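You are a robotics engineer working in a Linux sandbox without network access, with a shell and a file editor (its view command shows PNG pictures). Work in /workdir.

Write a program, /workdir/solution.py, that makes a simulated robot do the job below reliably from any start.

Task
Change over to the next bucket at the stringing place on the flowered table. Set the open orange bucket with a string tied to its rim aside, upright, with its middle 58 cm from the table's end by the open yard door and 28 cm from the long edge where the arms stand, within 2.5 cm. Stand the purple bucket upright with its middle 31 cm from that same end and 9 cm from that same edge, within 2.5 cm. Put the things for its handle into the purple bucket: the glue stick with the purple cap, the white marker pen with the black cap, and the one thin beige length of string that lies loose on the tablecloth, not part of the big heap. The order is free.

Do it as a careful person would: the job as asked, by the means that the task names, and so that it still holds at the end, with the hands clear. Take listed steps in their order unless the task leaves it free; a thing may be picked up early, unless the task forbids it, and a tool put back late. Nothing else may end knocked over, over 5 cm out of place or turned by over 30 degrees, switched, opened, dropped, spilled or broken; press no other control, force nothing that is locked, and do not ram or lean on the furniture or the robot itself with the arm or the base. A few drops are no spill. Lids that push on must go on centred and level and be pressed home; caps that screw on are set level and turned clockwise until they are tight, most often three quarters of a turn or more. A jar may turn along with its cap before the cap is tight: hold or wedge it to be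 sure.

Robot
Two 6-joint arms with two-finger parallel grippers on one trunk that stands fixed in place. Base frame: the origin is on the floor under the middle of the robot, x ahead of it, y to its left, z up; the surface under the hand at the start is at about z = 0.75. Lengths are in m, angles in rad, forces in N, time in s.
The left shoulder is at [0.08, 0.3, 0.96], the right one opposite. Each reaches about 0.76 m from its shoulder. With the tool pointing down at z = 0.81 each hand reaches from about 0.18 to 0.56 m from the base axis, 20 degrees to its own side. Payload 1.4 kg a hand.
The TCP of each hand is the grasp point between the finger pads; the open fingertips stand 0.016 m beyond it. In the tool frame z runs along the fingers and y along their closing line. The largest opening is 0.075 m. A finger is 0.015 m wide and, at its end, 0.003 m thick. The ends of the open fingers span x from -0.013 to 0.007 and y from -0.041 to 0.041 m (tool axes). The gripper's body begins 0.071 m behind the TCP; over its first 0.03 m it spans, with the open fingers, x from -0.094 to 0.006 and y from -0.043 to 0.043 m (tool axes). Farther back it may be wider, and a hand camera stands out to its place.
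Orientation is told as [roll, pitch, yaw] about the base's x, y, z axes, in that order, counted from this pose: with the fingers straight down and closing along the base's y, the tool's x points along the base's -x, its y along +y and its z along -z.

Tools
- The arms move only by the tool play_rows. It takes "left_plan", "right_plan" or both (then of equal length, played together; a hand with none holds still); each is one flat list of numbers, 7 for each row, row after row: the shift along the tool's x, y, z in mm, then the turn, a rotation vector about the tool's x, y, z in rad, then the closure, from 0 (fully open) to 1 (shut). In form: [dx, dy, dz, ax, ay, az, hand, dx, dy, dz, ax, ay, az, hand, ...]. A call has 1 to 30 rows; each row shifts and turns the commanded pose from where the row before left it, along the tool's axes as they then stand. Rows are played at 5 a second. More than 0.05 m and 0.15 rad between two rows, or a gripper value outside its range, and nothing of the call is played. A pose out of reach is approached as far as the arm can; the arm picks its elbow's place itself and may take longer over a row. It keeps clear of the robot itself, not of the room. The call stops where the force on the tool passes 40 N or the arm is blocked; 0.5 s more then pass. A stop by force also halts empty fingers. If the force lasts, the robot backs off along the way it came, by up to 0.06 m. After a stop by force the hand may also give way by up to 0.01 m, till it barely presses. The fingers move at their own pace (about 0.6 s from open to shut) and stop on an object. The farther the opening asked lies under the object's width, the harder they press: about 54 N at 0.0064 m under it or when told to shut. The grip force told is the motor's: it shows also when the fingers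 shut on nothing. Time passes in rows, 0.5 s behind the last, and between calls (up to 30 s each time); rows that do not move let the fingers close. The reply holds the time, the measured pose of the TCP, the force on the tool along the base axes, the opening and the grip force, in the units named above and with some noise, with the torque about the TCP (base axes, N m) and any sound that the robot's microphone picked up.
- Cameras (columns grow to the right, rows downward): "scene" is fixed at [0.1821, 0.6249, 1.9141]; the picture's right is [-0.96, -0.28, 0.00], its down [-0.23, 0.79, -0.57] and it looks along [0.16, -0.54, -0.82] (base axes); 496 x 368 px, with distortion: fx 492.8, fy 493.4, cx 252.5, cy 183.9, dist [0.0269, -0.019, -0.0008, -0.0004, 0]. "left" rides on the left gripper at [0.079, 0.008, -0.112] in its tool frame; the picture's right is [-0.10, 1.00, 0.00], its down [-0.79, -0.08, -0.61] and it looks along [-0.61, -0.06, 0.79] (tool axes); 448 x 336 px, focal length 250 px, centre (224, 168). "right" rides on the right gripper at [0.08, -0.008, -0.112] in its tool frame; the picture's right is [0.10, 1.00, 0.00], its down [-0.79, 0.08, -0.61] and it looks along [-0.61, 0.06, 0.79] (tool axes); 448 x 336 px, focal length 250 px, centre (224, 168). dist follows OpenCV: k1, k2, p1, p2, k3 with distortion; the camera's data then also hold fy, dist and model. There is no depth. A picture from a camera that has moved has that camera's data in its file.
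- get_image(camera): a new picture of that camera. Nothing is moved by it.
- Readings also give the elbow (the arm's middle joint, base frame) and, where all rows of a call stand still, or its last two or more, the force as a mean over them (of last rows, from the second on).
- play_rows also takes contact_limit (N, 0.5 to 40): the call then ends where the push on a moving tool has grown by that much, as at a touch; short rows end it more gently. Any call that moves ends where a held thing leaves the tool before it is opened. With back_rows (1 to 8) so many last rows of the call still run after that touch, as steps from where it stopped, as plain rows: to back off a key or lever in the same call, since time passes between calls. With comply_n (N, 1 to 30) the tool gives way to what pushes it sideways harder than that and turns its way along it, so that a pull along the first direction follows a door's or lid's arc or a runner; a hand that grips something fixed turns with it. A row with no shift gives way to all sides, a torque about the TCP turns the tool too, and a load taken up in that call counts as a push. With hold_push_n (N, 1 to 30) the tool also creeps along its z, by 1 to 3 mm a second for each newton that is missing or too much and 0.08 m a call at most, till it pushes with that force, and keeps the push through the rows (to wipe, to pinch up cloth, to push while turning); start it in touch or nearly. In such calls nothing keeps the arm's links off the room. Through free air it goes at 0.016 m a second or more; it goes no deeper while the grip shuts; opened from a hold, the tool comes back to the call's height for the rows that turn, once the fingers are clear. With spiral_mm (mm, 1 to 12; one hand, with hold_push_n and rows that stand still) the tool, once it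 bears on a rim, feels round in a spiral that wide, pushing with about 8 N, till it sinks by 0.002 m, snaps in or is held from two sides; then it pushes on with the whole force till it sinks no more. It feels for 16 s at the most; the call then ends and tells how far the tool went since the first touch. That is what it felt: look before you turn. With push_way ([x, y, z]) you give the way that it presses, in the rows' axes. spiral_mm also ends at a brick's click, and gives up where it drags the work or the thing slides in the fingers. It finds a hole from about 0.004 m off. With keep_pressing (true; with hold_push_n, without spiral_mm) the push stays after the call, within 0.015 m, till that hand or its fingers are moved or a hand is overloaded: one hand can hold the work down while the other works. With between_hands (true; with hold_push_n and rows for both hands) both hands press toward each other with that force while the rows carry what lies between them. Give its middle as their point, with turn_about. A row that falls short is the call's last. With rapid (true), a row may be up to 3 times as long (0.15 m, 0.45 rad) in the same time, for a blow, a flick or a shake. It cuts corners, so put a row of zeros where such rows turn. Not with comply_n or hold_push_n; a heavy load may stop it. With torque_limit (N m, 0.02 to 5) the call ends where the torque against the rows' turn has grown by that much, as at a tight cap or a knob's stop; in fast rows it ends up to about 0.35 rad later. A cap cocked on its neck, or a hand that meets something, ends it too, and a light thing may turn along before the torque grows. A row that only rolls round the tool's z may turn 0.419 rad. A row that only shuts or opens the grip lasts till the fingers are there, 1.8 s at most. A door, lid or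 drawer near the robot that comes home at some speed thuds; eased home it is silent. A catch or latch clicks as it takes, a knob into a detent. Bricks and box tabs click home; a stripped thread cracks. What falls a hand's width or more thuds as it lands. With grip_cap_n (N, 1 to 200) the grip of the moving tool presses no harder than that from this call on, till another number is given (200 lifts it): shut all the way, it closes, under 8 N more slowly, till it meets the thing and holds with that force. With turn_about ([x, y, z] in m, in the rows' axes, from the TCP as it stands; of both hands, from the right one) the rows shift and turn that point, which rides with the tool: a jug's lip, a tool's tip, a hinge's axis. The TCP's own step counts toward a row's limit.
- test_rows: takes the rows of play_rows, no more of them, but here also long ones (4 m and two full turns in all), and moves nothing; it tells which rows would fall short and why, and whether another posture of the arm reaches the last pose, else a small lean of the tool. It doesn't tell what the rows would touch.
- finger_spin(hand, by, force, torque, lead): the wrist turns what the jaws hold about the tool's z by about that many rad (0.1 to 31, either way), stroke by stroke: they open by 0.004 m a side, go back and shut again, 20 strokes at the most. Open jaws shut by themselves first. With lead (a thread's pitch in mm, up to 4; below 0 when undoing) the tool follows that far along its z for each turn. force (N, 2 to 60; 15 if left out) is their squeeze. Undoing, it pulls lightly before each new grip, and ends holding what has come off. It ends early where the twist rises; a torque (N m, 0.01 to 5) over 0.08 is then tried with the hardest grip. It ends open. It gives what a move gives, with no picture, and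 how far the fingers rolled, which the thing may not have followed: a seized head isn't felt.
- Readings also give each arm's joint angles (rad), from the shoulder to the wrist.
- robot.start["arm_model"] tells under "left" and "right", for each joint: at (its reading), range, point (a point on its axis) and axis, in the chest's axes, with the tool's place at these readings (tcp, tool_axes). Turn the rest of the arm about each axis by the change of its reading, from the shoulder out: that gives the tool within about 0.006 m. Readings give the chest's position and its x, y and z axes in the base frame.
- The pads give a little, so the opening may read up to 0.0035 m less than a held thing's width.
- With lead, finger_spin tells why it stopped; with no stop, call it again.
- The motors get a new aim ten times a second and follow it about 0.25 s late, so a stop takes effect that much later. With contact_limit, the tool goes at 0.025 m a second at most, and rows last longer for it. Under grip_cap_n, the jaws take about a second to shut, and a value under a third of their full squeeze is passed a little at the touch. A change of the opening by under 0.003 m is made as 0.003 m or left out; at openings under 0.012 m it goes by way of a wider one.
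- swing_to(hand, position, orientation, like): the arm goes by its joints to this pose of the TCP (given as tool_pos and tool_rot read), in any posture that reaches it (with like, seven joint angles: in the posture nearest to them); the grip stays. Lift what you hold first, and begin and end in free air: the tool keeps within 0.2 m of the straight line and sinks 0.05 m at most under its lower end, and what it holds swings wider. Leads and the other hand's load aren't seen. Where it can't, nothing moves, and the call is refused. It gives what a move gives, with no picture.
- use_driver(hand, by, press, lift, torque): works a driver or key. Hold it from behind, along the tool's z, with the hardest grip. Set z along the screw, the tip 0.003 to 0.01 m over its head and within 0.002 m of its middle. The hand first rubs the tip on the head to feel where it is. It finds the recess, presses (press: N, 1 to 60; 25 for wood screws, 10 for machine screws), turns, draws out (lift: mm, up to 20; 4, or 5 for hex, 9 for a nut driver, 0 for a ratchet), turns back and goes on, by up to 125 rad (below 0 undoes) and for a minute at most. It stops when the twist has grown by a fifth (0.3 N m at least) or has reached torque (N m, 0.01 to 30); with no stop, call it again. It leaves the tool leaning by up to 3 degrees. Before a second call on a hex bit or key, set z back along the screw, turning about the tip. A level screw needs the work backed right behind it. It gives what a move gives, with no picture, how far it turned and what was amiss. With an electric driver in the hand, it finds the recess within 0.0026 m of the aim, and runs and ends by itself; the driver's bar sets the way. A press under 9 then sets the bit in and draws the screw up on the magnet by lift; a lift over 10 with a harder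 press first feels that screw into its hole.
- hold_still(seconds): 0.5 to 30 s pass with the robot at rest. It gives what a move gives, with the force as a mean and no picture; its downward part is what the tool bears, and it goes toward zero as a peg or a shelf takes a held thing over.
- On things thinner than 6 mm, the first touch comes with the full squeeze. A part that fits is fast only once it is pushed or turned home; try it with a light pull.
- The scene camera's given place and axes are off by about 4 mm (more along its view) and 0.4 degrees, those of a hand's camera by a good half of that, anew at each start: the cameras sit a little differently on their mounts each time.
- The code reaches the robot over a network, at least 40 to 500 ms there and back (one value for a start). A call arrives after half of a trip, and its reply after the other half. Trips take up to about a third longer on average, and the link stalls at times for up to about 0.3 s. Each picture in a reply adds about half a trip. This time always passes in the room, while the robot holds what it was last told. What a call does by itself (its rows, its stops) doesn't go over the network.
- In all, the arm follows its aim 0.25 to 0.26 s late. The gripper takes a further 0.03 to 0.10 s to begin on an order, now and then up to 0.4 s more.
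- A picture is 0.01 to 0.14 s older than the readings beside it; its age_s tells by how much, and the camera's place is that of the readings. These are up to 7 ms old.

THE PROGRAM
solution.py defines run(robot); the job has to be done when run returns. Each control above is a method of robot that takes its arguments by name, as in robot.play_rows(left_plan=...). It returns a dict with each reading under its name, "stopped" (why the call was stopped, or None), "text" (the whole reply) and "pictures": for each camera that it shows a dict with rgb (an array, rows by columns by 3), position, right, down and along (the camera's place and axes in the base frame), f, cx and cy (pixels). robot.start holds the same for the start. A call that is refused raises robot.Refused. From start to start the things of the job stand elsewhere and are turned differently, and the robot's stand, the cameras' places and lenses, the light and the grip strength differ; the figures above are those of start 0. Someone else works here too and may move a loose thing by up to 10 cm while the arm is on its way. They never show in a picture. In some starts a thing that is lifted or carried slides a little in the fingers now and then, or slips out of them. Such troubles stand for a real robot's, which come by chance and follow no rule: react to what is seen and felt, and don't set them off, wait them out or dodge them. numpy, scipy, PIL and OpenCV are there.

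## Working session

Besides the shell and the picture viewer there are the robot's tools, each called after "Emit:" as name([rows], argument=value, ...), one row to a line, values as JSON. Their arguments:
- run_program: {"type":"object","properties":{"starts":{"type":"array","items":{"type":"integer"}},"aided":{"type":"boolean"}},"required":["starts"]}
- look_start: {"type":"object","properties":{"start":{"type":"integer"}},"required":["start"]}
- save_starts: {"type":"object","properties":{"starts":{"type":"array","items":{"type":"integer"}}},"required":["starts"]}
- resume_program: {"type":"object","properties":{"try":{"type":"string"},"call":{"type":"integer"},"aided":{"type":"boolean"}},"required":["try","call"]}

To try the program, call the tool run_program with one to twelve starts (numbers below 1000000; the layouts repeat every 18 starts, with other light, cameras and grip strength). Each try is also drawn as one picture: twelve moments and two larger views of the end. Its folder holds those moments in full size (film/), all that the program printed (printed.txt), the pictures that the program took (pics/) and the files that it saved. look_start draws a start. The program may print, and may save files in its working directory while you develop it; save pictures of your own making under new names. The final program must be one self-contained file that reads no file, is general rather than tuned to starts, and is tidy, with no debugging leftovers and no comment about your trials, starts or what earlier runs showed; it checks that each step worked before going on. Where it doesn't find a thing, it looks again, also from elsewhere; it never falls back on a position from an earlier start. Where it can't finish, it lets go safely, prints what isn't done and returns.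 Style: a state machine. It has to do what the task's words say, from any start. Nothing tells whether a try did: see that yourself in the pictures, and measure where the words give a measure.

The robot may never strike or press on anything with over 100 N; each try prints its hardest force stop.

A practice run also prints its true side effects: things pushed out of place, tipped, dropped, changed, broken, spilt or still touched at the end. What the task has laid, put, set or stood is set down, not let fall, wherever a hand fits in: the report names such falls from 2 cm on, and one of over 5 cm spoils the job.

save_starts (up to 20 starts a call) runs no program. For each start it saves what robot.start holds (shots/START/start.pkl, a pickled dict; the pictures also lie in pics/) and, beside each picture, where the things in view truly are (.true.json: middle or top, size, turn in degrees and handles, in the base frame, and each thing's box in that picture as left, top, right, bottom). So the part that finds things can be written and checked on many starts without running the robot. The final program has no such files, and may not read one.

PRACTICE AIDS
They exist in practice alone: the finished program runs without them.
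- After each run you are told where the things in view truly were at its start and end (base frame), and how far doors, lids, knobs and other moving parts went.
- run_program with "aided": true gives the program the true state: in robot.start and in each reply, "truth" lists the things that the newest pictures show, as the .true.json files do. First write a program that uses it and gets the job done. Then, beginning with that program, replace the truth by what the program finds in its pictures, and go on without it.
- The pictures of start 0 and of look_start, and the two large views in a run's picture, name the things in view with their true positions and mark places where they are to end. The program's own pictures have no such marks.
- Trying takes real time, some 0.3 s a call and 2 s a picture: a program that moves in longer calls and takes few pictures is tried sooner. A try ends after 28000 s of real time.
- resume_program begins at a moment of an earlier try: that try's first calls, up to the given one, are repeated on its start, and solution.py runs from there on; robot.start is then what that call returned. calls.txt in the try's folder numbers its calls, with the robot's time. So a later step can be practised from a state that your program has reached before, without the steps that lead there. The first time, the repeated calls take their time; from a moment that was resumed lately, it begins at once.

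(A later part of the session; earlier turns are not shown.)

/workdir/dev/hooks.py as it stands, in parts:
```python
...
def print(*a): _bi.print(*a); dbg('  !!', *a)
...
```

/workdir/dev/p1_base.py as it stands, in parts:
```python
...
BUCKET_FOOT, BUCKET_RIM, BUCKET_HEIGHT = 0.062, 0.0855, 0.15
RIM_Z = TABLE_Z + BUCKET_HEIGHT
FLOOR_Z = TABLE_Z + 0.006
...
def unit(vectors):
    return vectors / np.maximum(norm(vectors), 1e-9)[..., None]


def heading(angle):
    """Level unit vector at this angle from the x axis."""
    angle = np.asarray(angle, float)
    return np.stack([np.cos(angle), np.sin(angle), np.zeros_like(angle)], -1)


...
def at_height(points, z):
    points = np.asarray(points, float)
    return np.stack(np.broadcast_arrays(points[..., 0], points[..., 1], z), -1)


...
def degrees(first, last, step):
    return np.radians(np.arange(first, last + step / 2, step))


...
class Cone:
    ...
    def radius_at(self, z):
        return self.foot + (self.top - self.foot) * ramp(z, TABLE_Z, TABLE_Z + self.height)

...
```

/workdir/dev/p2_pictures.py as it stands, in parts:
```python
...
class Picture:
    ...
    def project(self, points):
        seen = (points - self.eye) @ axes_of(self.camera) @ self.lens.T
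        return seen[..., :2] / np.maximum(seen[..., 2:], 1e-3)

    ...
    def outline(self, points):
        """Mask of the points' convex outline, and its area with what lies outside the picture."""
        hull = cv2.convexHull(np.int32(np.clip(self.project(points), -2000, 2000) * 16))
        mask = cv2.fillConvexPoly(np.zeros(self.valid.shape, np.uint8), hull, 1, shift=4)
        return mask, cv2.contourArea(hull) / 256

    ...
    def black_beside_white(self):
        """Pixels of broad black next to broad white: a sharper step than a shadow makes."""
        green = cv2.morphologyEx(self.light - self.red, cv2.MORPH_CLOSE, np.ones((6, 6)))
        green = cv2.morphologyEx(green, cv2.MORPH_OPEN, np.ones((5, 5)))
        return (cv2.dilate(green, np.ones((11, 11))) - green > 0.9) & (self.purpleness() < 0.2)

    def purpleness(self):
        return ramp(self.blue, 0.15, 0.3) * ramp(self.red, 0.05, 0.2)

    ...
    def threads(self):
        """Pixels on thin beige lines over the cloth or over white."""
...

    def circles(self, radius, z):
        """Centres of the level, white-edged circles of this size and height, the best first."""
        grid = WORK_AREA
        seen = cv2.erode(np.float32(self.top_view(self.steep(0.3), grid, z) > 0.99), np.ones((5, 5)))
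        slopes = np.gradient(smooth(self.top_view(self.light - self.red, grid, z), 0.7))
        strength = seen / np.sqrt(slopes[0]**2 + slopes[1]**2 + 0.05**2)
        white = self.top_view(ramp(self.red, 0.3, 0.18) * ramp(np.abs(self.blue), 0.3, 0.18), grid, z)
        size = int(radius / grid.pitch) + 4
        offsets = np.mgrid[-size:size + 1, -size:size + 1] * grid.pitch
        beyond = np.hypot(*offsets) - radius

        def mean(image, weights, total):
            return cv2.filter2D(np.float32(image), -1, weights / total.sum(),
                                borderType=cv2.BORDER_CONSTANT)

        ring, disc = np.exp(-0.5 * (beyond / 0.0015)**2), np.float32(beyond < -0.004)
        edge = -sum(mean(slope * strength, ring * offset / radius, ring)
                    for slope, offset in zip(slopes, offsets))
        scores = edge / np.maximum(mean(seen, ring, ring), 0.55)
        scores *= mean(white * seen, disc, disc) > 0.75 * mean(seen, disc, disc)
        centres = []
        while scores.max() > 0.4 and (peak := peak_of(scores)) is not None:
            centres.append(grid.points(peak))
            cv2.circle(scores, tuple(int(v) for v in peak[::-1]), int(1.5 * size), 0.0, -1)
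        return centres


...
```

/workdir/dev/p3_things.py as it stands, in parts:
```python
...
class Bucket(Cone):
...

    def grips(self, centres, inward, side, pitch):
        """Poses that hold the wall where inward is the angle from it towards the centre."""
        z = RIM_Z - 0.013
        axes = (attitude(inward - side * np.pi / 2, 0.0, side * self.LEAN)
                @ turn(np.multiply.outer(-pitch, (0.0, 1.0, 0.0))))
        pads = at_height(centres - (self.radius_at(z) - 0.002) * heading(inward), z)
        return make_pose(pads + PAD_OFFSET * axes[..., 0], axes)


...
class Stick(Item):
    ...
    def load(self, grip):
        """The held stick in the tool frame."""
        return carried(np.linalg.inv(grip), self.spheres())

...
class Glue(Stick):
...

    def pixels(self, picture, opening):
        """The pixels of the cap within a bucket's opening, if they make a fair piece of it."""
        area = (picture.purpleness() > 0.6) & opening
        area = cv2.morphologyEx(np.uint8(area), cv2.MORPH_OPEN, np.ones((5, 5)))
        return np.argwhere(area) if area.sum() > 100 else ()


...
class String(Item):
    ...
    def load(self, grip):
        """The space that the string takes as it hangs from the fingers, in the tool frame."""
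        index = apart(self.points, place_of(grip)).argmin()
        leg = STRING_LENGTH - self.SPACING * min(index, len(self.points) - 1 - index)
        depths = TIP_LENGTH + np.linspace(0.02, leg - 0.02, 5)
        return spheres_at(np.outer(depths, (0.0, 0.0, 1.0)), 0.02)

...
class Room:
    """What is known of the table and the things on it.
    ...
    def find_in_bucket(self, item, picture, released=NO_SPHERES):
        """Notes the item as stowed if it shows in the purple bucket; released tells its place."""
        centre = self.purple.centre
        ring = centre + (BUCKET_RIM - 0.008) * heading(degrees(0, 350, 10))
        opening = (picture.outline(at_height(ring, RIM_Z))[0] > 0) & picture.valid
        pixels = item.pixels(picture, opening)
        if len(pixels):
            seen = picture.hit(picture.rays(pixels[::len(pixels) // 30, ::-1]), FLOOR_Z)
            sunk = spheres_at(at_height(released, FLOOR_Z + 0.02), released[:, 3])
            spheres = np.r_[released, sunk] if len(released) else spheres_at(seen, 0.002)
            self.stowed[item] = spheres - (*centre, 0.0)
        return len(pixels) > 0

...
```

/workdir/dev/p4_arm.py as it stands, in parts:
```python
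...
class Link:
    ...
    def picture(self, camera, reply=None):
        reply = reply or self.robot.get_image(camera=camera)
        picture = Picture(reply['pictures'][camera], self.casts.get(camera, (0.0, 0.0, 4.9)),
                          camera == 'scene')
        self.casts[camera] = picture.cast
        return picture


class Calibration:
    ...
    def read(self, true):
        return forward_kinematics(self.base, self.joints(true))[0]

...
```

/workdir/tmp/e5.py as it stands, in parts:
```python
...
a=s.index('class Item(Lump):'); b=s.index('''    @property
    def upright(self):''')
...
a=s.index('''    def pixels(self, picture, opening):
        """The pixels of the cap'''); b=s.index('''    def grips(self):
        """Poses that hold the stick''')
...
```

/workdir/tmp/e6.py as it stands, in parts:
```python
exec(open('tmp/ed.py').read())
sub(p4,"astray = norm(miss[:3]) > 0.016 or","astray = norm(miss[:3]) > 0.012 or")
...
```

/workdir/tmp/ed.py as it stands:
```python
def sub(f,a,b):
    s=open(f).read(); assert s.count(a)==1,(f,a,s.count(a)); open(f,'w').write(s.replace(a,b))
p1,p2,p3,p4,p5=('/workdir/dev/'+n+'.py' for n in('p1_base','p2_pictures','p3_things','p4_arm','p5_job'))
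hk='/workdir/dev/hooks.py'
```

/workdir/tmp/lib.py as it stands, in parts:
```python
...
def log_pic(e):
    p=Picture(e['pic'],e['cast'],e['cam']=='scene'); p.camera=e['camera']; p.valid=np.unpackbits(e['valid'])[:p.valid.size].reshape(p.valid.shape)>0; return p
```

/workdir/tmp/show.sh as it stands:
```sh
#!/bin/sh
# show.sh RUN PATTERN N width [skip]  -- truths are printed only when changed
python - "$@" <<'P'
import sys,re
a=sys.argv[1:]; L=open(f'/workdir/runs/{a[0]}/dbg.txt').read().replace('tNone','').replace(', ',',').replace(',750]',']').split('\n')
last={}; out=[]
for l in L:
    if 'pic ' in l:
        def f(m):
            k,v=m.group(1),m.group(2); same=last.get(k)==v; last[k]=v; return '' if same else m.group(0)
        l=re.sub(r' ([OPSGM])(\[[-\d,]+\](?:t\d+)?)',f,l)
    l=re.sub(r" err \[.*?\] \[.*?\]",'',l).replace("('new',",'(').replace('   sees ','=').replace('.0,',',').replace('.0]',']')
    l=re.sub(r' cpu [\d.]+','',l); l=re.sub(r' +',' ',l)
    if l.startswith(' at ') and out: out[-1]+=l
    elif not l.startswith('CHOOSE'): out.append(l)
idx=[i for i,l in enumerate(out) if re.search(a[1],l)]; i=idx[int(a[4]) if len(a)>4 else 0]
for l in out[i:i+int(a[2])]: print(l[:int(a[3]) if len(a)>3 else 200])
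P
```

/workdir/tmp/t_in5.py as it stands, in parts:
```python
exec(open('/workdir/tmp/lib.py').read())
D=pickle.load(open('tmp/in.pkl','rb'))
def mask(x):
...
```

View /workdir/tmp/v.png

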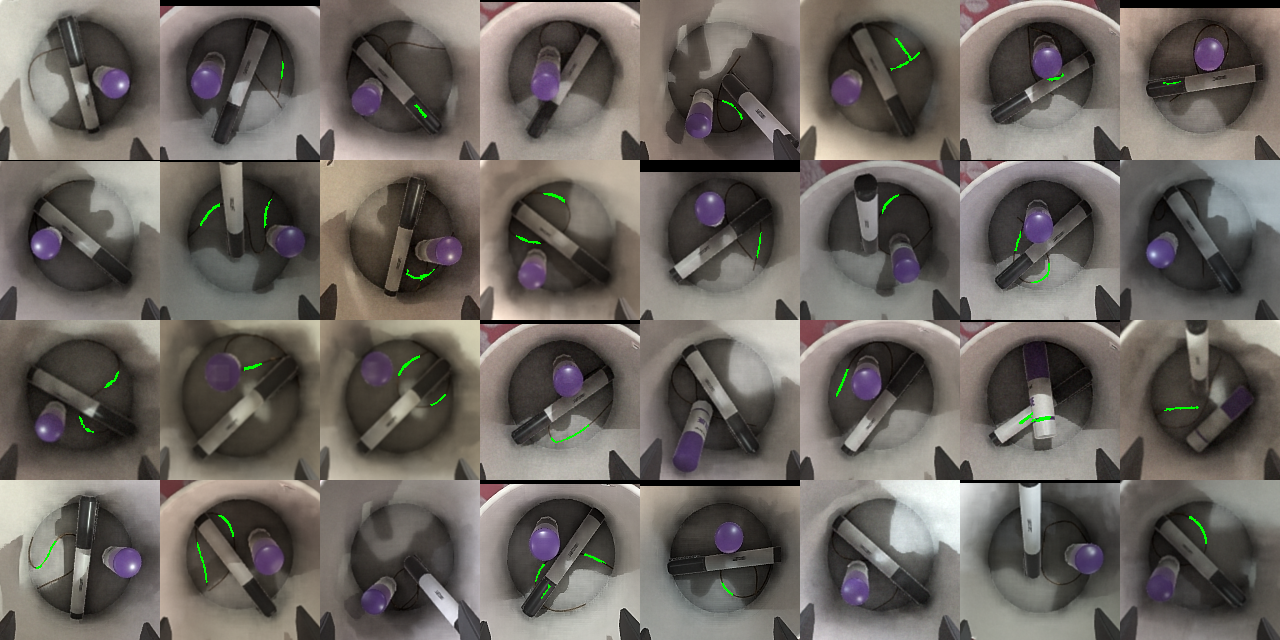

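```bash
cd /workdir && python - <<'E'
exec(open('tmp/ed.py').read())
sub(p2,'''    def circles(self, radius, z):''','''    def dark_lines(self, area):
        """Pixels of the area on thin dark lines of some length, with an even ground beside them."""
        filled = cv2.morphologyEx(self.light, cv2.MORPH_CLOSE, np.ones((5, 5)))
        even = cv2.morphologyEx(filled, cv2.MORPH_GRADIENT, np.ones((7, 7))) < 0.25
        labels = ndimage.label((filled - self.light > 0.08) & even & area, np.ones((3, 3)))[0]
        spans = [np.hypot(*labels[box].shape) for box in ndimage.find_objects(labels)]
        return np.isin(labels, 1 + np.flatnonzero(np.greater(spans, 18)))

    def circles(self, radius, z):''')
sub(p3,'''    def grips(self, centres, inward, side, pitch):''','''    def inside(self, picture, z=RIM_Z):
        """The pixels that look in through the opening and stay clear of the wall down to z."""
        ring, area = heading(degrees(0, 350, 10)), picture.valid.copy()
        for level in (RIM_Z, z):
            edge = at_height(self.centre + (self.radius_at(level) - 0.008) * ring, level)
            area &= picture.outline(edge)[0] > 0
        return area

    def grips(self, centres, inward, side, pitch):''')
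sub(p3,'''    def pixels(self, picture, opening):
        """The pixels of the cap within a bucket's opening, if they make a fair piece of it."""
        area = (picture.purpleness() > 0.6) & opening
''','''    def pixels(self, picture, bucket):
        """The pixels of the cap in the bucket, if they make a fair piece of it."""
        area = (picture.purpleness() > 0.6) & bucket.inside(picture)
''')
sub(p3,'''    def pixels(self, picture, opening):
        """The pixels of the cap's edge within a bucket's opening, if there are enough of them."""
        area = picture.black_beside_white() & ndimage.binary_erosion(opening, np.ones((11, 11)))
''','''    def pixels(self, picture, bucket):
        """The pixels of the cap's edge in the bucket, if there are enough of them."""
        inside = ndimage.binary_erosion(bucket.inside(picture), np.ones((11, 11)))
        area = picture.black_beside_white() & inside
''')
sub(p3,'''    def pixels(self, picture, opening):
        """The pixels of thread within a bucket's opening, if they make a fair length of it."""
        area = picture.threads() & opening
        return np.argwhere(area) if area.sum() > 60 else ()
''','''    def pixels(self, picture, bucket):
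        """Its pixels in the bucket, if they make a fair length. In the shade it is only dark."""
        beige = picture.threads() & bucket.inside(picture)
        dark = picture.dark_lines(bucket.inside(picture, FLOOR_Z))
        return np.argwhere(beige | dark) if beige.sum() > 60 or dark.sum() > 100 else ()
''')
sub(p3,'''        centre = self.purple.centre
        ring = centre + (BUCKET_RIM - 0.008) * heading(degrees(0, 350, 10))
        opening = (picture.outline(at_height(ring, RIM_Z))[0] > 0) & picture.valid
        pixels = item.pixels(picture, opening)
''','''        pixels = item.pixels(picture, self.purple)
''')
sub(p3,"self.stowed[item] = spheres - (*centre, 0.0)","self.stowed[item] = spheres - (*self.purple.centre, 0.0)")
E
cat > tmp/t_in6.py <<'E'
exec(open('/workdir/tmp/lib.py').read())
D=pickle.load(open('tmp/in.pkl','rb')); r=Room(); last=None
for x in D:
    p=log_pic(x['e']); r.purple.centre=x['c']; k=x['d'][5:].replace('_start','_'); t=x['tag'][0]+''.join(sorted(k[0] for k in x['inside']))
    got=''.join(n for n,it in zip('glm',(r.glue,r.string,r.marker)) if len(it.pixels(p,r.purple)))
    if got!=t[1:]:
        if k!=last: print('\n'+k,end=': '); last=k
        print(f"{x['i']}{t}={got}",end=' ')
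E
python tmp/t_in6.py; cat dev/p4_arm.py
```

```text
012_0: 22Cglm=gm 
012_1: 16Cl=lm 
012_14: 13Cl= 14Cl= 15Cl= 17Fl= 18Fl= 
014_21: 20Cl=lm 
014_28: 26Cl=lm 
014_29: 18Clm=m 
014_31: 22Cglm=gm 
014_33: 21Clm=m 
017_21: 16Cl=lm 
017_34: 19Fl= 
018_2: 13Cl= 14Cl= 15Cl= 17Fl= 18Fl= 42Flm=m 43Flm= 44Flm=m 45Flm=m 47Flm= 50Flm= 64Flm=m 65Flm= 66Flm= 67Flm=m 69Flm= 72Flm= 
018_21: 16Cl= 17Cl= 18Cl= 20Fl= 21Fl= 23Fl= 24Fl= 25Fl= 30Cl=lm 
018_34: 13Cl= 14Cl= 15Cl= 17Fl= 18Fl= 20Fl= 21Fl= 22Fl= 23Fl= 30Fl= 31Fl= 32Fl= 33Fl= 35Fl= 42Fl= 43Fl= 
019_39: 16Cl= 17Cl= 18Cl=m 20Fl= 21Fl= 28Fl= 29Fl= 32Fl= 39Clm=m 
019_41: 23Fl= 24Fl= 27Fl= 44Fl= 45Fl= 46Fl= 49Fl= 
019_42: 17Fl= 18Fl= 20Fl= 
019_43: 23Fl= 24Fl= 28Fl= 30Fl= 45Fl= 46Fl= 50Fl= 52Fl= 
019_45: 21Cglm=gm # ------------------------------------------------------------------------------------- robot

class Link:
    """The calls to the robot, and its newest readings."""

    def __init__(self, robot):
        self.robot = robot
        self.readings = robot.start
        self.casts = {}

    def play(self, **arguments):
        """Plays rows; tells why they were stopped, or None."""
        try:
            self.readings = self.robot.play_rows(**arguments)
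        except self.robot.Refused as refusal:
            raise Setback(f'a move was refused: {refusal}') from refusal
        return self.readings['stopped']

    def picture(self, camera, reply=None):
        reply = reply or self.robot.get_image(camera=camera)
        picture = Picture(reply['pictures'][camera], self.casts.get(camera, (0.0, 0.0, 4.9)),
                          camera == 'scene')
        self.casts[camera] = picture.cast
        return picture


class Calibration:
    """How an arm's true pose differs from the read one: six joint offsets and a shift."""

    FIRST_DOUBT = np.array([0.007, 0.012, 0.025, 0.045, 0.045, 0.045, 0.02, 0.02, 0.02])
    DRIFT = np.repeat((0.002, 0.0007), (6, 3))
    UNEXPLAINED = np.repeat((0.001, 0.004), 3)

    def __init__(self, base):
        self.base = base
        self.offsets = np.zeros(9)
        self.doubt = np.diag(self.FIRST_DOUBT**2)
        self.done = False

    def true(self, read, change=0.0):
        offsets = self.offsets + change
        joints = inverse_kinematics(self.base, read) + offsets[:6]
        return forward_kinematics(self.base + offsets[6:], joints)[0]

    def joints(self, true):
        return inverse_kinematics(self.base + self.offsets[6:], true) - self.offsets[:6]

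    def read(self, true):
        return forward_kinematics(self.base, self.joints(true))[0]

    def update(self, read, locate):
        """The true pose; a Kalman step learns from it if locate(guess, doubt) finds it."""
        guess = self.true(read)
        slopes = np.column_stack([difference(guess, self.true(read, change)) / 1e-4
                                  for change in 1e-4 * np.eye(9)])
        self.doubt += np.diag(self.DRIFT**2)
        before = slopes @ self.doubt @ slopes.T + np.diag(self.UNEXPLAINED**2)
        found = locate(guess, before)
        if found is None:
            return guess
        nudge, after = found
        gain = self.doubt @ slopes.T @ np.linalg.inv(before)
        self.offsets += gain @ nudge
        self.doubt -= gain @ (before - after) @ gain.T
        self.done = True
        return nudged(guess, nudge)


class Arm:
    """One arm. Its methods take and give true poses; aim is the commanded pose, as it is read."""

    def __init__(self, link, side):
        self.link, self.side = link, side
        start = link.robot.start
        column, shoulder = start['arm_model'][side]['point'][:2]
        self.base = np.add(start['chest position'], (column[0], column[1], shoulder[2]))
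        self.aim = self.read_pose
        self.closure = self.friction = 0.0
        self.load = NO_SPHERES
        self.calibration = Calibration(self.base)
        picture = link.picture(side, start)
        self.mount = Mount(np.linalg.inv(self.aim) @ picture.camera)
        self.mount.learn(picture, self.gap)
        course = np.sign(column[1]) * np.radians(50)
        self.rest = make_pose(at_height(self.base + 0.27 * heading(course), TABLE_Z + 0.25),
                              attitude(course, 0.25))

    @property
    def read_pose(self):
        readings = self.link.readings
        axes = Rotation.from_euler('xyz', readings[f'{self.side}_tool_rot']).as_matrix()
        return make_pose(readings[f'{self.side}_tool_pos'], axes @ FINGERS_DOWN)

    @property
    def pose(self):
        return self.calibration.true(self.read_pose)

    @property
    def gap(self):
        return self.link.readings[f'{self.side}_finger_gap']

    @property
    def push(self):
        return self.link.readings[f'{self.side}_force'][2]

    def look(self, cloth):
        """A picture of the hand's camera, with the pose that the cloth's pattern tells."""
        picture = self.link.picture(self.side)
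        read = picture.camera @ np.linalg.inv(self.mount.given)
        if self.gap > 0.95 * FULL_GAP:
            self.mount.learn(picture, self.gap)
        self.mount.mask_hand(picture, self.gap)
        mount = self.mount.pose
        picture.camera = self.calibration.update(
            read, lambda guess, doubt: cloth.locate(picture, guess, doubt, mount)) @ mount
        return picture

    def slack(self, poses):
        """For each pose, how far the tightest joint is from its limit; negative if out of reach."""
        joints = self.calibration.joints(poses)
        return np.minimum(joints - JOINT_LOW, JOINT_HIGH - joints).min(-1)

    def spheres(self, poses, gap, load=NO_SPHERES):
        """The space that the forearm, the hand and its load take at each pose."""
        links = forward_kinematics(self.base, inverse_kinematics(self.base, poses))[1]
        return np.concatenate([carried(poses, np.r_[hand_spheres(gap), load]), links], -2)

    def effort(self, poses, gap, obstacles, load=NO_SPHERES, ample=0.03):
        """What each pose costs for want of clearance or reach; infinite where it can't be taken."""
        slack = self.slack(poses)
        reached = slack > 0.0
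        room = clearance(self.spheres(poses[reached], gap, load), obstacles)
        costs = np.where(reached, ramp(slack, 0.25, 0.0)**2, np.inf)
        costs[reached] += np.where(room > 0.1 * ample, 4 * ramp(room, ample, 0.0)**2, np.inf)
        return costs

    def detour(self, poses):
        """A small cost for how far the poses are from the present one."""
        here = self.pose
        return norm(place_of(poses) - place_of(here)) + 0.1 * norm(
            axes_of(poses)[..., 0] - axes_of(here)[:, 0])

    def raised(self, pose, z):
        """The pose at least this high, with the fingers tipped outward as far as that needs."""
        position = at_height(place_of(pose), max(z, place_of(pose)[2]))
        across = heading(bearing(position - self.base) + np.pi / 2)
        poses = make_pose(position, turn(-np.outer(degrees(0, 60, 4), across)) @ axes_of(pose))
        return poses[(self.slack(poses) > 0.0).argmax()]

    def play(self, aims):
        """Commands these poses in turn; tells why the arm stopped early, or None."""
        aims = steps_along([self.aim, *aims], 0.045, 0.14)
        for first in range(0, len(aims), 30):
            poses = np.array([self.aim, *aims[first:first + 30]])
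            steps = np.linalg.inv(poses[:-1]) @ poses[1:]
            rows = np.column_stack([1000 * place_of(steps), turn_vector(axes_of(steps)),
                                    np.full(len(steps), self.closure)])
            stopped = self.link.play(**{f'{self.side}_plan': rows.ravel().tolist()})
            self.aim = poses[-1]
            if stopped:
                self.aim = self.read_pose
                return stopped
        return None

    def follow(self, poses, pace=0.02):
        """Goes through these poses in straight lines."""
        stopped = self.play(steps_along([self.aim, *self.calibration.read(np.array(poses))], pace))
        if stopped:
            raise Setback(f'the {self.side} arm was stopped: {stopped}')

    def shift(self, by, pace=0.015):
        """Shifts the commanded pose; tells why the arm stopped early, or None."""
        return self.play(steps_along([self.aim, shifted(self.aim, by)], pace))

    def settle(self, pose, tolerance=0.002):
        """Makes up for what the soft joints fall short of the pose."""
        for _ in range(3):
            miss = difference(self.pose, pose)
            if norm(miss[:3]) < tolerance and norm(miss[3:]) < 0.02:
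                return
            if norm(miss[:3]) > 0.035 or self.play([nudged(self.aim, miss)]):
                raise Setback(f'the {self.side} arm does not get to its pose')

    def feel_down(self, z, beyond):
        """Lowers the tool till it bears on something, at about this height; tells how far above.

        Friction blurs the force readings, so a touch is also told by the tool not following.
        """
        height, stalls, pushes = place_of(self.pose)[2] - z, 0, []
        while height > -beyond and stalls < (1 if height < 0.005 else 2):
            step = np.clip(height - 0.008, 0.004, 0.012)
            stopped = self.shift(-step * UP, 0.007)
            before, height = height, place_of(self.pose)[2] - z
            stalls = stalls + 1 if before - height < 0.35 * step else 0
            pushes.append(self.push)
            self.friction = np.median(pushes[:3])
            if stopped or self.push > self.friction + 5.0:
                break
        return height

    def press(self, force):
        """After feel_down: presses on till the tool bears with about this force."""
        for _ in range(6):
            if self.push > self.friction + force or self.shift(-0.0015 * UP):
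                return

    def set_gap(self, gap):
        closure = float(np.clip(1.0 - gap / FULL_GAP, 0.0, 1.0))
        if closure != self.closure:
            self.closure = closure
            self.play([self.aim] * 3)

    def joint_line(self, poses, pace):
        """Steps of a way on which the joints turn evenly, with a pause at each of the poses."""
        corners = inverse_kinematics(self.base, np.array(poses))
        steps = [corners[:1]]
        for start, end in zip(corners, corners[1:]):
            way = forward_kinematics(self.base, np.linspace(start, end, 11))[0]
            length = max(norm(np.diff(place_of(way), axis=0)).max(),
                         0.02 * norm(np.diff(axes_of(way), axis=0)).max() / 0.075)
            if length > 1e-4:
                steps.append(np.linspace(start, end, int(10 * length / pace) + 2))
        return forward_kinematics(self.base, np.concatenate(steps))[0]

    def catch_up(self):
        """In free air: takes the aim anew from the readings if it is off them, and tells so."""
        miss = difference(self.aim, self.read_pose)
        astray = norm(miss[:3]) > 0.012 or norm(miss[3:]) > 0.1
        if astray:
            self.aim = self.read_pose
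        return astray

    def travel(self, pose, obstacles, pace=0.035):
        """Goes to the pose by the lowest way that keeps clear of the obstacles."""
        def shortfall(corners):
            spheres = self.spheres(self.joint_line(corners, 0.012), self.gap, self.load)
            room = np.minimum(clearances(spheres, obstacles),
                              spheres[..., 2] - spheres[..., 3] - TABLE_Z)
            gain = 0.002 * np.arange(len(room))[:, None]
            needed = np.minimum(0.025, np.minimum(room[0] + gain, room[-1] + gain[::-1]))
            return (np.maximum(needed - room - 0.003, 0.0).max(-1)**2).sum() + 1e-7 * len(room)

        self.catch_up()
        start = self.pose
        ways = [[start, pose]] + [[start, self.raised(start, z), self.raised(pose, z), pose]
                                  for z in TABLE_Z + np.arange(0.12, 0.38, 0.035)]
        way = min(ways, key=shortfall)
        self.follow(self.joint_line(way, pace)[1:], 0.045)
        if self.catch_up():
            self.follow([pose])


# ---------------------------------------------------------------------------------- planning

Plan = namedtuple('Plan', 'cost arm poses')
NO_PLAN = Plan(np.inf, None, None)


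def cheapest(arms, poses, cost_for):
    """The arm and the entry of poses with the least cost."""
    best = NO_PLAN
    for arm in arms:
        costs = cost_for(arm)
        if costs.size and costs.min() < best.cost:
            best = Plan(costs.min(), arm, poses[costs.argmin()])
    return best


def column_above(poses, heights):
    """For each pose, itself raised by each of the heights."""
    return shifted(poses[..., None, :, :], np.outer(heights, UP))


def plan_view(arms, room, target, earlier, height):
    """A pose at least this high that shows the target ahead of the fingertips, from a new side."""
    yaw, pitch, distance = combinations(degrees(0, 345, 15), degrees(-15, 45, 10),
                                        (0.27, 0.3, 0.33, 0.36, 0.39, 0.45))
    axes = attitude(yaw, pitch)
    sight = axes @ (-np.sin(0.33), 0.0, np.cos(0.33))
    eyes = target - distance[:, None] * sight
    poses = make_pose(eyes - axes @ place_of(arms[0].mount.given), axes)
    beam = spheres_at(np.linspace(target + 0.1 * (eyes - target), eyes, 10, axis=1), 0.0)
    costs = (6 * ramp(clearance(beam, room.cones()), 0.05, 0.0)**2 + 4 * np.abs(distance - 0.29)
             + 3 * (1 + sight[:, 2]))
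    costs[place_of(poses)[:, 2] < height] = np.inf
    for eye in earlier:
        costs += 3 * ramp(norm(eyes - eye), 0.15, 0.0)
    return cheapest(arms, poses, lambda arm: costs + arm.detour(poses) + arm.effort(
        poses, FULL_GAP, room.obstacles(), arm.load, ample=0.06))


def slimmed(load):
    """A held thing may come nearer to the bucket's wall than the hand."""
    return load - (0.0, 0.0, 0.0, 0.004)


def release_costs(arms, room, stick, grip):
    """How well each arm could put the stick, held so, into the purple bucket at its place."""
    bucket, load = room.purple.moved_to(np.array([1.0, 0.0, TABLE_Z])), stick.load(grip)
    poses, costs = stick.releases(load, bucket.centre, [0.0])
    spare = clearance(carried(poses, np.r_[hand_spheres(0.03), slimmed(load)]), [bucket])
    inside = apart(carried(poses, load), bucket.centre).max(-1) < BUCKET_RIM
    costs += 4 * ramp(spare, 0.015, 0.0)**2 + 20 * ((spare < 0.002) | ~inside)
    order = costs.argsort()
    best_of_each_pitch = order[np.unique(poses[order, 0, 2].round(3), return_index=True)[1]]
    place = room.table.point(PURPLE_PLACE)
    obstacles = room.stacks + room.contents(place, room.glue, room.marker)
    places = make_pose(place, turn(np.outer(degrees(0, 345, 15), UP)))
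    column = column_above(places[:, None] @ shifted(poses[best_of_each_pitch], -bucket.centre),
                          (0.0, 0.07))
    efforts = [arm.effort(column, 0.03, obstacles, slimmed(load), 0.015).max(-1) for arm in arms]
    return np.minimum((costs[best_of_each_pitch] + efforts).min((1, 2)), 30.0)


def plan_grip(arms, room, item, obstacles, inertia=0.5):
    """The best grip from above; for a lying stick, with an eye to how it can then be let go."""
    poses, costs = item.grips()
    for failed in item.failed_grips:
        costs = costs + 2 * (ramp(apart(place_of(poses), place_of(failed)), 0.03, 0.005)
                             * ramp(norm(axes_of(poses) - axes_of(failed)).max(-1), 0.6, 0.0))
    costs = np.tile(costs, (len(arms), 1))
    if isinstance(item, Stick) and not item.upright:
        company = room.glue in room.stowed or room.marker in room.stowed
        if company not in item.release_costs:
            item.release_costs[company] = [release_costs(arms, room, item, pose) for pose in poses]
        costs += np.transpose(item.release_costs[company])
    column = column_above(poses, (0.0, 0.04, 0.08) if item.upright else (0.0, 0.04, 0.08, 0.12))
    return cheapest(arms, poses, lambda arm: costs[arms.index(arm)] + inertia * arm.detour(poses)
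                    + arm.effort(column, item.gap, obstacles).max(-1))


def plan_release(arm, item, room):
    """The poses from above the purple bucket down to where the held item is let go."""
    bucket, solid = room.purple, isinstance(item, Stick)
    course = bearing(bucket.centre - arm.base)
    poses, costs = item.releases(arm.load, bucket.centre, course + degrees(-105, 105, 15))
    load, gap = (slimmed(arm.load), arm.gap + 0.014) if solid else (NO_SPHERES, 0.015)
    if solid:
        held = carried(poses, load)
        costs[apart(held, bucket.centre).max(-1) > BUCKET_RIM] = np.inf
        feet = np.where(held[:, 0, 2:3] < held[:, -1, 2:3], held[:, 0, :3], held[:, -1, :3])
        for string in room.contents(bucket.centre, room.string):
            costs += ramp(string.distance(at_height(feet, FLOOR_Z)), 0.016, 0.006)
    obstacles = room.obstacles() + room.contents(bucket.centre, room.glue, room.marker)
    for height, weight in ((0.0, 1.0), (0.035, 0.3), (0.07, 0.3)):
        open_ = np.isfinite(costs)
        costs[open_] += weight * arm.effort(shifted(poses[open_], height * UP), gap, obstacles, load,
                                            ample=0.015)
    best = (costs + 2 * arm.detour(poses)).argmin()
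    release = poses[best]
    held = carried(release, arm.load)
    middle = held[:, :3].mean(0) if solid else place_of(release)
    above = shifted(release, at_height(bucket.centre - middle, 0.0))
    above = arm.raised(above, place_of(release)[2] + RIM_Z + 0.03 - lowest(held))
    return Plan(costs[best], arm, np.array([above, shifted(release, 0.07 * UP), release]))


def plan_put_back(arm, room, item, pickup):
    """The pose at which the item was picked up, shifted as far as needed to a free spot."""
    shifts = np.column_stack(combinations(*[np.linspace(-0.2, 0.2, 21)] * 2, [0.0]))
    poses = shifted(pickup, shifts)
    effort = arm.effort(column_above(poses, (0.0, 0.06)), item.gap, room.obstacles(item), arm.load)
    costs = (10 * norm(shifts) + np.minimum(effort.max(-1), 50.0)
             + 100 * ramp(room.table.inset(place_of(poses)), 0.05, 0.0))
    return poses[costs.argmin()]


def plan_way(room, bucket, keep_free):
    """Centres along a clear way for the bucket to its place, or to the free spot nearest to it."""
    grid = Grid(room.table.corner[:2] - (0.05, 0.95), room.table.corner[:2] + (0.55, 0.05), 0.01)
    points, goal = grid.all_points(), room.table.point(bucket.place)
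    spheres = np.concatenate([thing.spheres()
                              for thing in room.obstacles(bucket, *room.items) + room.loose_items()])
    body = Cone(np.zeros(3), BUCKET_FOOT, BUCKET_RIM, BUCKET_HEIGHT)

    def room_from(spheres, centres, lift=0.0):
        offsets = spheres[:, :3] - at_height(centres, lift)[..., None, :]
        return (body.distance(offsets) - spheres[:, 3]).min(-1, initial=np.inf)

    lifted, standing = room_from(spheres, points, 0.03), room_from(spheres, points)
    inset, start = room.table.inset(points), grid.cell(bucket.centre)
    costs = 1 + 8 * ramp(lifted, 0.035, 0.0)**2 + 2 * ramp(standing, 0.005, -0.02)
    costs += 8 * ramp(inset, 0.08, 0.05)
    costs[(lifted < min(0.002, lifted[start])) | (inset < min(0.05, inset[start]))] = np.inf
    graph, cells = grid_graph(costs)
    lengths, previous = dijkstra(graph, False, norm(cells - start).argmin(), return_predecessors=True)
    spots = grid.points(cells)
    free = ((standing[tuple(cells.T)] > 0.018) & (room_from(keep_free, spots) > 0.022)
            & (room.table.inset(spots) > 0.08) & np.isfinite(lengths))
    last = apart(spots, goal).argmin()
    if not (apart(spots[last], goal) < 0.01 and np.isfinite(lengths[last])
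            and room_from(spheres, goal) > 0.004 and room_from(keep_free, goal) > 0.022):
        if not free.any():
            return None
        last = np.where(free, apart(spots, goal) + 0.001 * lengths, np.inf).argmin()
        goal = spots[last]
    way = resampled(np.r_[[bucket.centre], spots[traced(previous, last)[1:-1]], [goal]], 0.015)
    way[1:-1] = (way[:-2] + way[1:-1] + way[2:]) / 3
    return way


def plan_carry(arms, room, bucket, way):
    """Poses that hold the standing bucket at each centre of the way, or as far as an arm gets."""
    offset, twist, side, pitch = combinations(degrees(-105, 105, 15), degrees(-40, 40, 40), (-1, 1),
                                              degrees(-40, 40, 20))
    costs = 0.6 * np.abs(offset) + 0.6 * np.abs(twist) + 2 * np.abs(pitch)
    obstacles = room.obstacles(bucket) + [bucket.moved_to(bucket.centre)]
    for count in (len(way), (2 * len(way)) // 3, len(way) // 3):
        plans = [NO_PLAN]
        for arm in arms if count > 1 else ():
            inward = (bearing(way[:count] - arm.base) + offset[:, None]
                      + np.outer(twist, np.linspace(0.0, 1.0, count)))
            poses = np.stack([bucket.grips(way[i], inward[:, i], side, pitch) for i in range(count)], 1)
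            ends = column_above(poses[:, (0, -1)], (0.0, 0.06))
            effort = np.max([
                arm.effort(ends[:, 0], bucket.gap, obstacles, ample=0.02).max(-1),
                arm.effort(ends[:, 1], bucket.gap, obstacles[:-1], ample=0.02).max(-1),
                arm.effort(shifted(poses[:, ::3], bucket.LIFT * UP), 0.0, obstacles[:-1]).max(-1)], 0)
            total = costs + effort + arm.detour(poses[:, 0])
            plans.append(Plan(total.min(), arm, poses[total.argmin()]))
        best = min(plans, key=lambda plan: plan.cost)
        if best.arm:
            return best
    return NO_PLAN
```

```bash
cd /workdir && cat > tmp/t_in7.py <<'E'
exec(open('/workdir/tmp/lib.py').read())
D=pickle.load(open('tmp/in.pkl','rb')); r=Room(); ims=[]; pos=[]
for x in D:
    p=log_pic(x['e']); r.purple.centre=x['c']; px=r.marker.pixels(p,r.purple)
    if 'marker' in x['inside']: pos.append(len(px))
    elif len(px):
        print(x['d'],x['i'],len(px))
        c=p.project(at_height(x['c'],0.83)).astype(int); im=x['e']['pic']['rgb'].copy(); im[tuple(px.T)]=(0,255,0)
        ims.append(np.pad(im,((150,150),(150,150),(0,0)))[c[1]+30:c[1]+270,c[0]+30:c[0]+270])
print(sorted(pos))
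cv2.imwrite('tmp/v.png',np.hstack(ims)[...,::-1])
E
python tmp/t_in7.py; sh tmp/show.sh 019_start37 "GRIP_ITEM loose" 30 200 | head -60
```

```text
runs/012_start1 16 39
runs/014_start21 20 86
runs/014_start28 26 102
runs/017_start21 16 39
runs/018_start21 30 32
runs/019_start39 18 35
[0, 0, 0, 0, 0, 0, 0, 34, 46, 71, 77, 87, 93, 118, 124, 129, 134, 148, 149, 160, 171, 180, 184, 196, 202, 203, 203, 205, 207, 222, 222, 224, 229, 234, 239, 246, 249, 257, 263, 266, 271, 275, 276, 282, 286, 293, 300, 300, 301, 311, 325, 325, 328, 331, 349, 356, 369, 416, 421, 427, 438, 440, 447, 448, 451, 451, 455, 458, 458, 460, 466, 485, 493, 510, 511, 527, 528, 529, 538, 541, 544, 558, 579, 648, 659, 661, 692, 725, 734]
GRIP_ITEM loose string t 171.4
 feel 3 at [281,304,769] 23/2.1 12/3.6 7/2.0 3/2.8 3/12.7
 press 11.4 -> 11.4 friction 2.8 [282,305,769]
 stop: stopped in row 1 (left hand): the force on the tool passed its limit at 40 N (the readings are from after the stop) None
 pic 11 left S[283,319,751] at [279,302,866] [126.2,-20,1.2] ([0,-1,0],0.2)
=| gap 0.0
 !! GRIP_ITEM: the loose string still lies on the table
RECOVER loose string t 184.2
 feel 3 at [303,325,769] 59/1.8 49/1.7 37/1.4 25/3.3 14/2.7 7/2.4 4/1.8 3/6.9
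 pic 12 scene
=po| O[531,-212] P[285,135] S[272,307] M[260,-127,759] G[249,-227,798]
FIND_ITEM loose string t 206.8
 pic 13 left at [283,337,953] [89.8,-14,-0.6] ([1,1,0],0.2)
=| O[531,-212] P[285,135] S[273,304] M[260,-127,759] G[249,-227,798]
REACH_ITEM loose string t 214.4
 pic 14 left at [263,310,865] [102.7,-19.5,0.2] ([0,-1,0],0.1)
=| O[531,-212] P[285,135] S[273,304] M[260,-127,759] G[249,-227,798]
 plan 2.21 left ([265,309,766],[103.3,-20,0])
GRIP_ITEM loose string t 224.9
 feel 4 at [265,309,770] 25/1.0 12/1.6 7/1.5 4/1.6 4/7.8
 press 7.2 -> 10.0 friction 1.6 [264,308,769]
 pic 15 left S[274,312,811] at [263,306,875] [103.6,-20.6,0.6] ([0,0,0],0.0)
=| gap 0.0
CARRY_ITEM loose string t 239.5
 pic 16 left S[303,140,1001] at [281,136,1063] [51.8,-9.7,-11.9] ([-2,1,1],0.4)
=p| plan 0.27 left ([283,135,1064],[51.5,-9.8,-12.2]) ([253,95,796],[53.6,-10,-0])
 gap 0.0
STOW_ITEM loose string t 253.2
 feel -4 at [255,93,792] 27/2.3 15/2.6 8/2.9 4/2.0 0/2.0 -4/2.2
CHECK_ITEM loose string t 270.1
```

View /workdir/tmp/v.png

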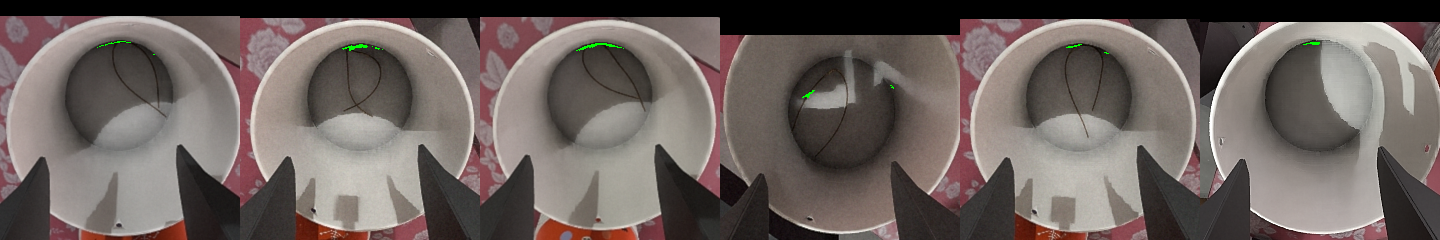

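```bash
cd /workdir && cat > tmp/t_in8.py <<'E'
exec(open('/workdir/tmp/lib.py').read())
D=pickle.load(open('tmp/in.pkl','rb')); r=Room(); R={}
for x in D:
    p=log_pic(x['e']); b=r.purple; b.centre=x['c']
    ins=ndimage.binary_erosion(b.inside(p),np.ones((11,11)))
    ring=heading(degrees(0,350,10))
    disc=lambda e: p.outline(at_height(b.centre+(BUCKET_FOOT+e)*ring,FLOOR_Z))[0]>0
    bw=p.black_beside_white()&ins
    steep=-unit(at_height(x['c'],RIM_Z)-p.eye)[2]
    if steep<0.85: continue
    R.setdefault('marker' in x['inside'],[]).append((int(bw.sum()),int((bw&~(disc(0.004)&~disc(-0.008))).sum()),int((bw&~(disc(0.004)&~disc(-0.012))).sum()),int((bw&disc(-0.008)).sum())))
for k in range(4):
    print(sorted(a[k] for a in R[True])[:14],sorted(a[k] for a in R[False])[-8:])
E
python tmp/t_in8.py
```

```text
[93, 118, 124, 129, 134, 148, 149, 160, 171, 180, 184, 196, 202, 203] [23, 28, 32, 35, 39, 39, 86, 102]
[41, 63, 77, 79, 84, 86, 87, 90, 99, 103, 106, 119, 128, 134] [0, 0, 0, 0, 0, 0, 13, 39]
[41, 51, 66, 77, 79, 80, 84, 87, 89, 103, 104, 106, 117, 119] [0, 0, 0, 0, 0, 0, 13, 37]
[2, 2, 13, 18, 49, 54, 60, 61, 63, 71, 73, 76, 78, 81] [0, 0, 0, 0, 0, 0, 0, 32]
```

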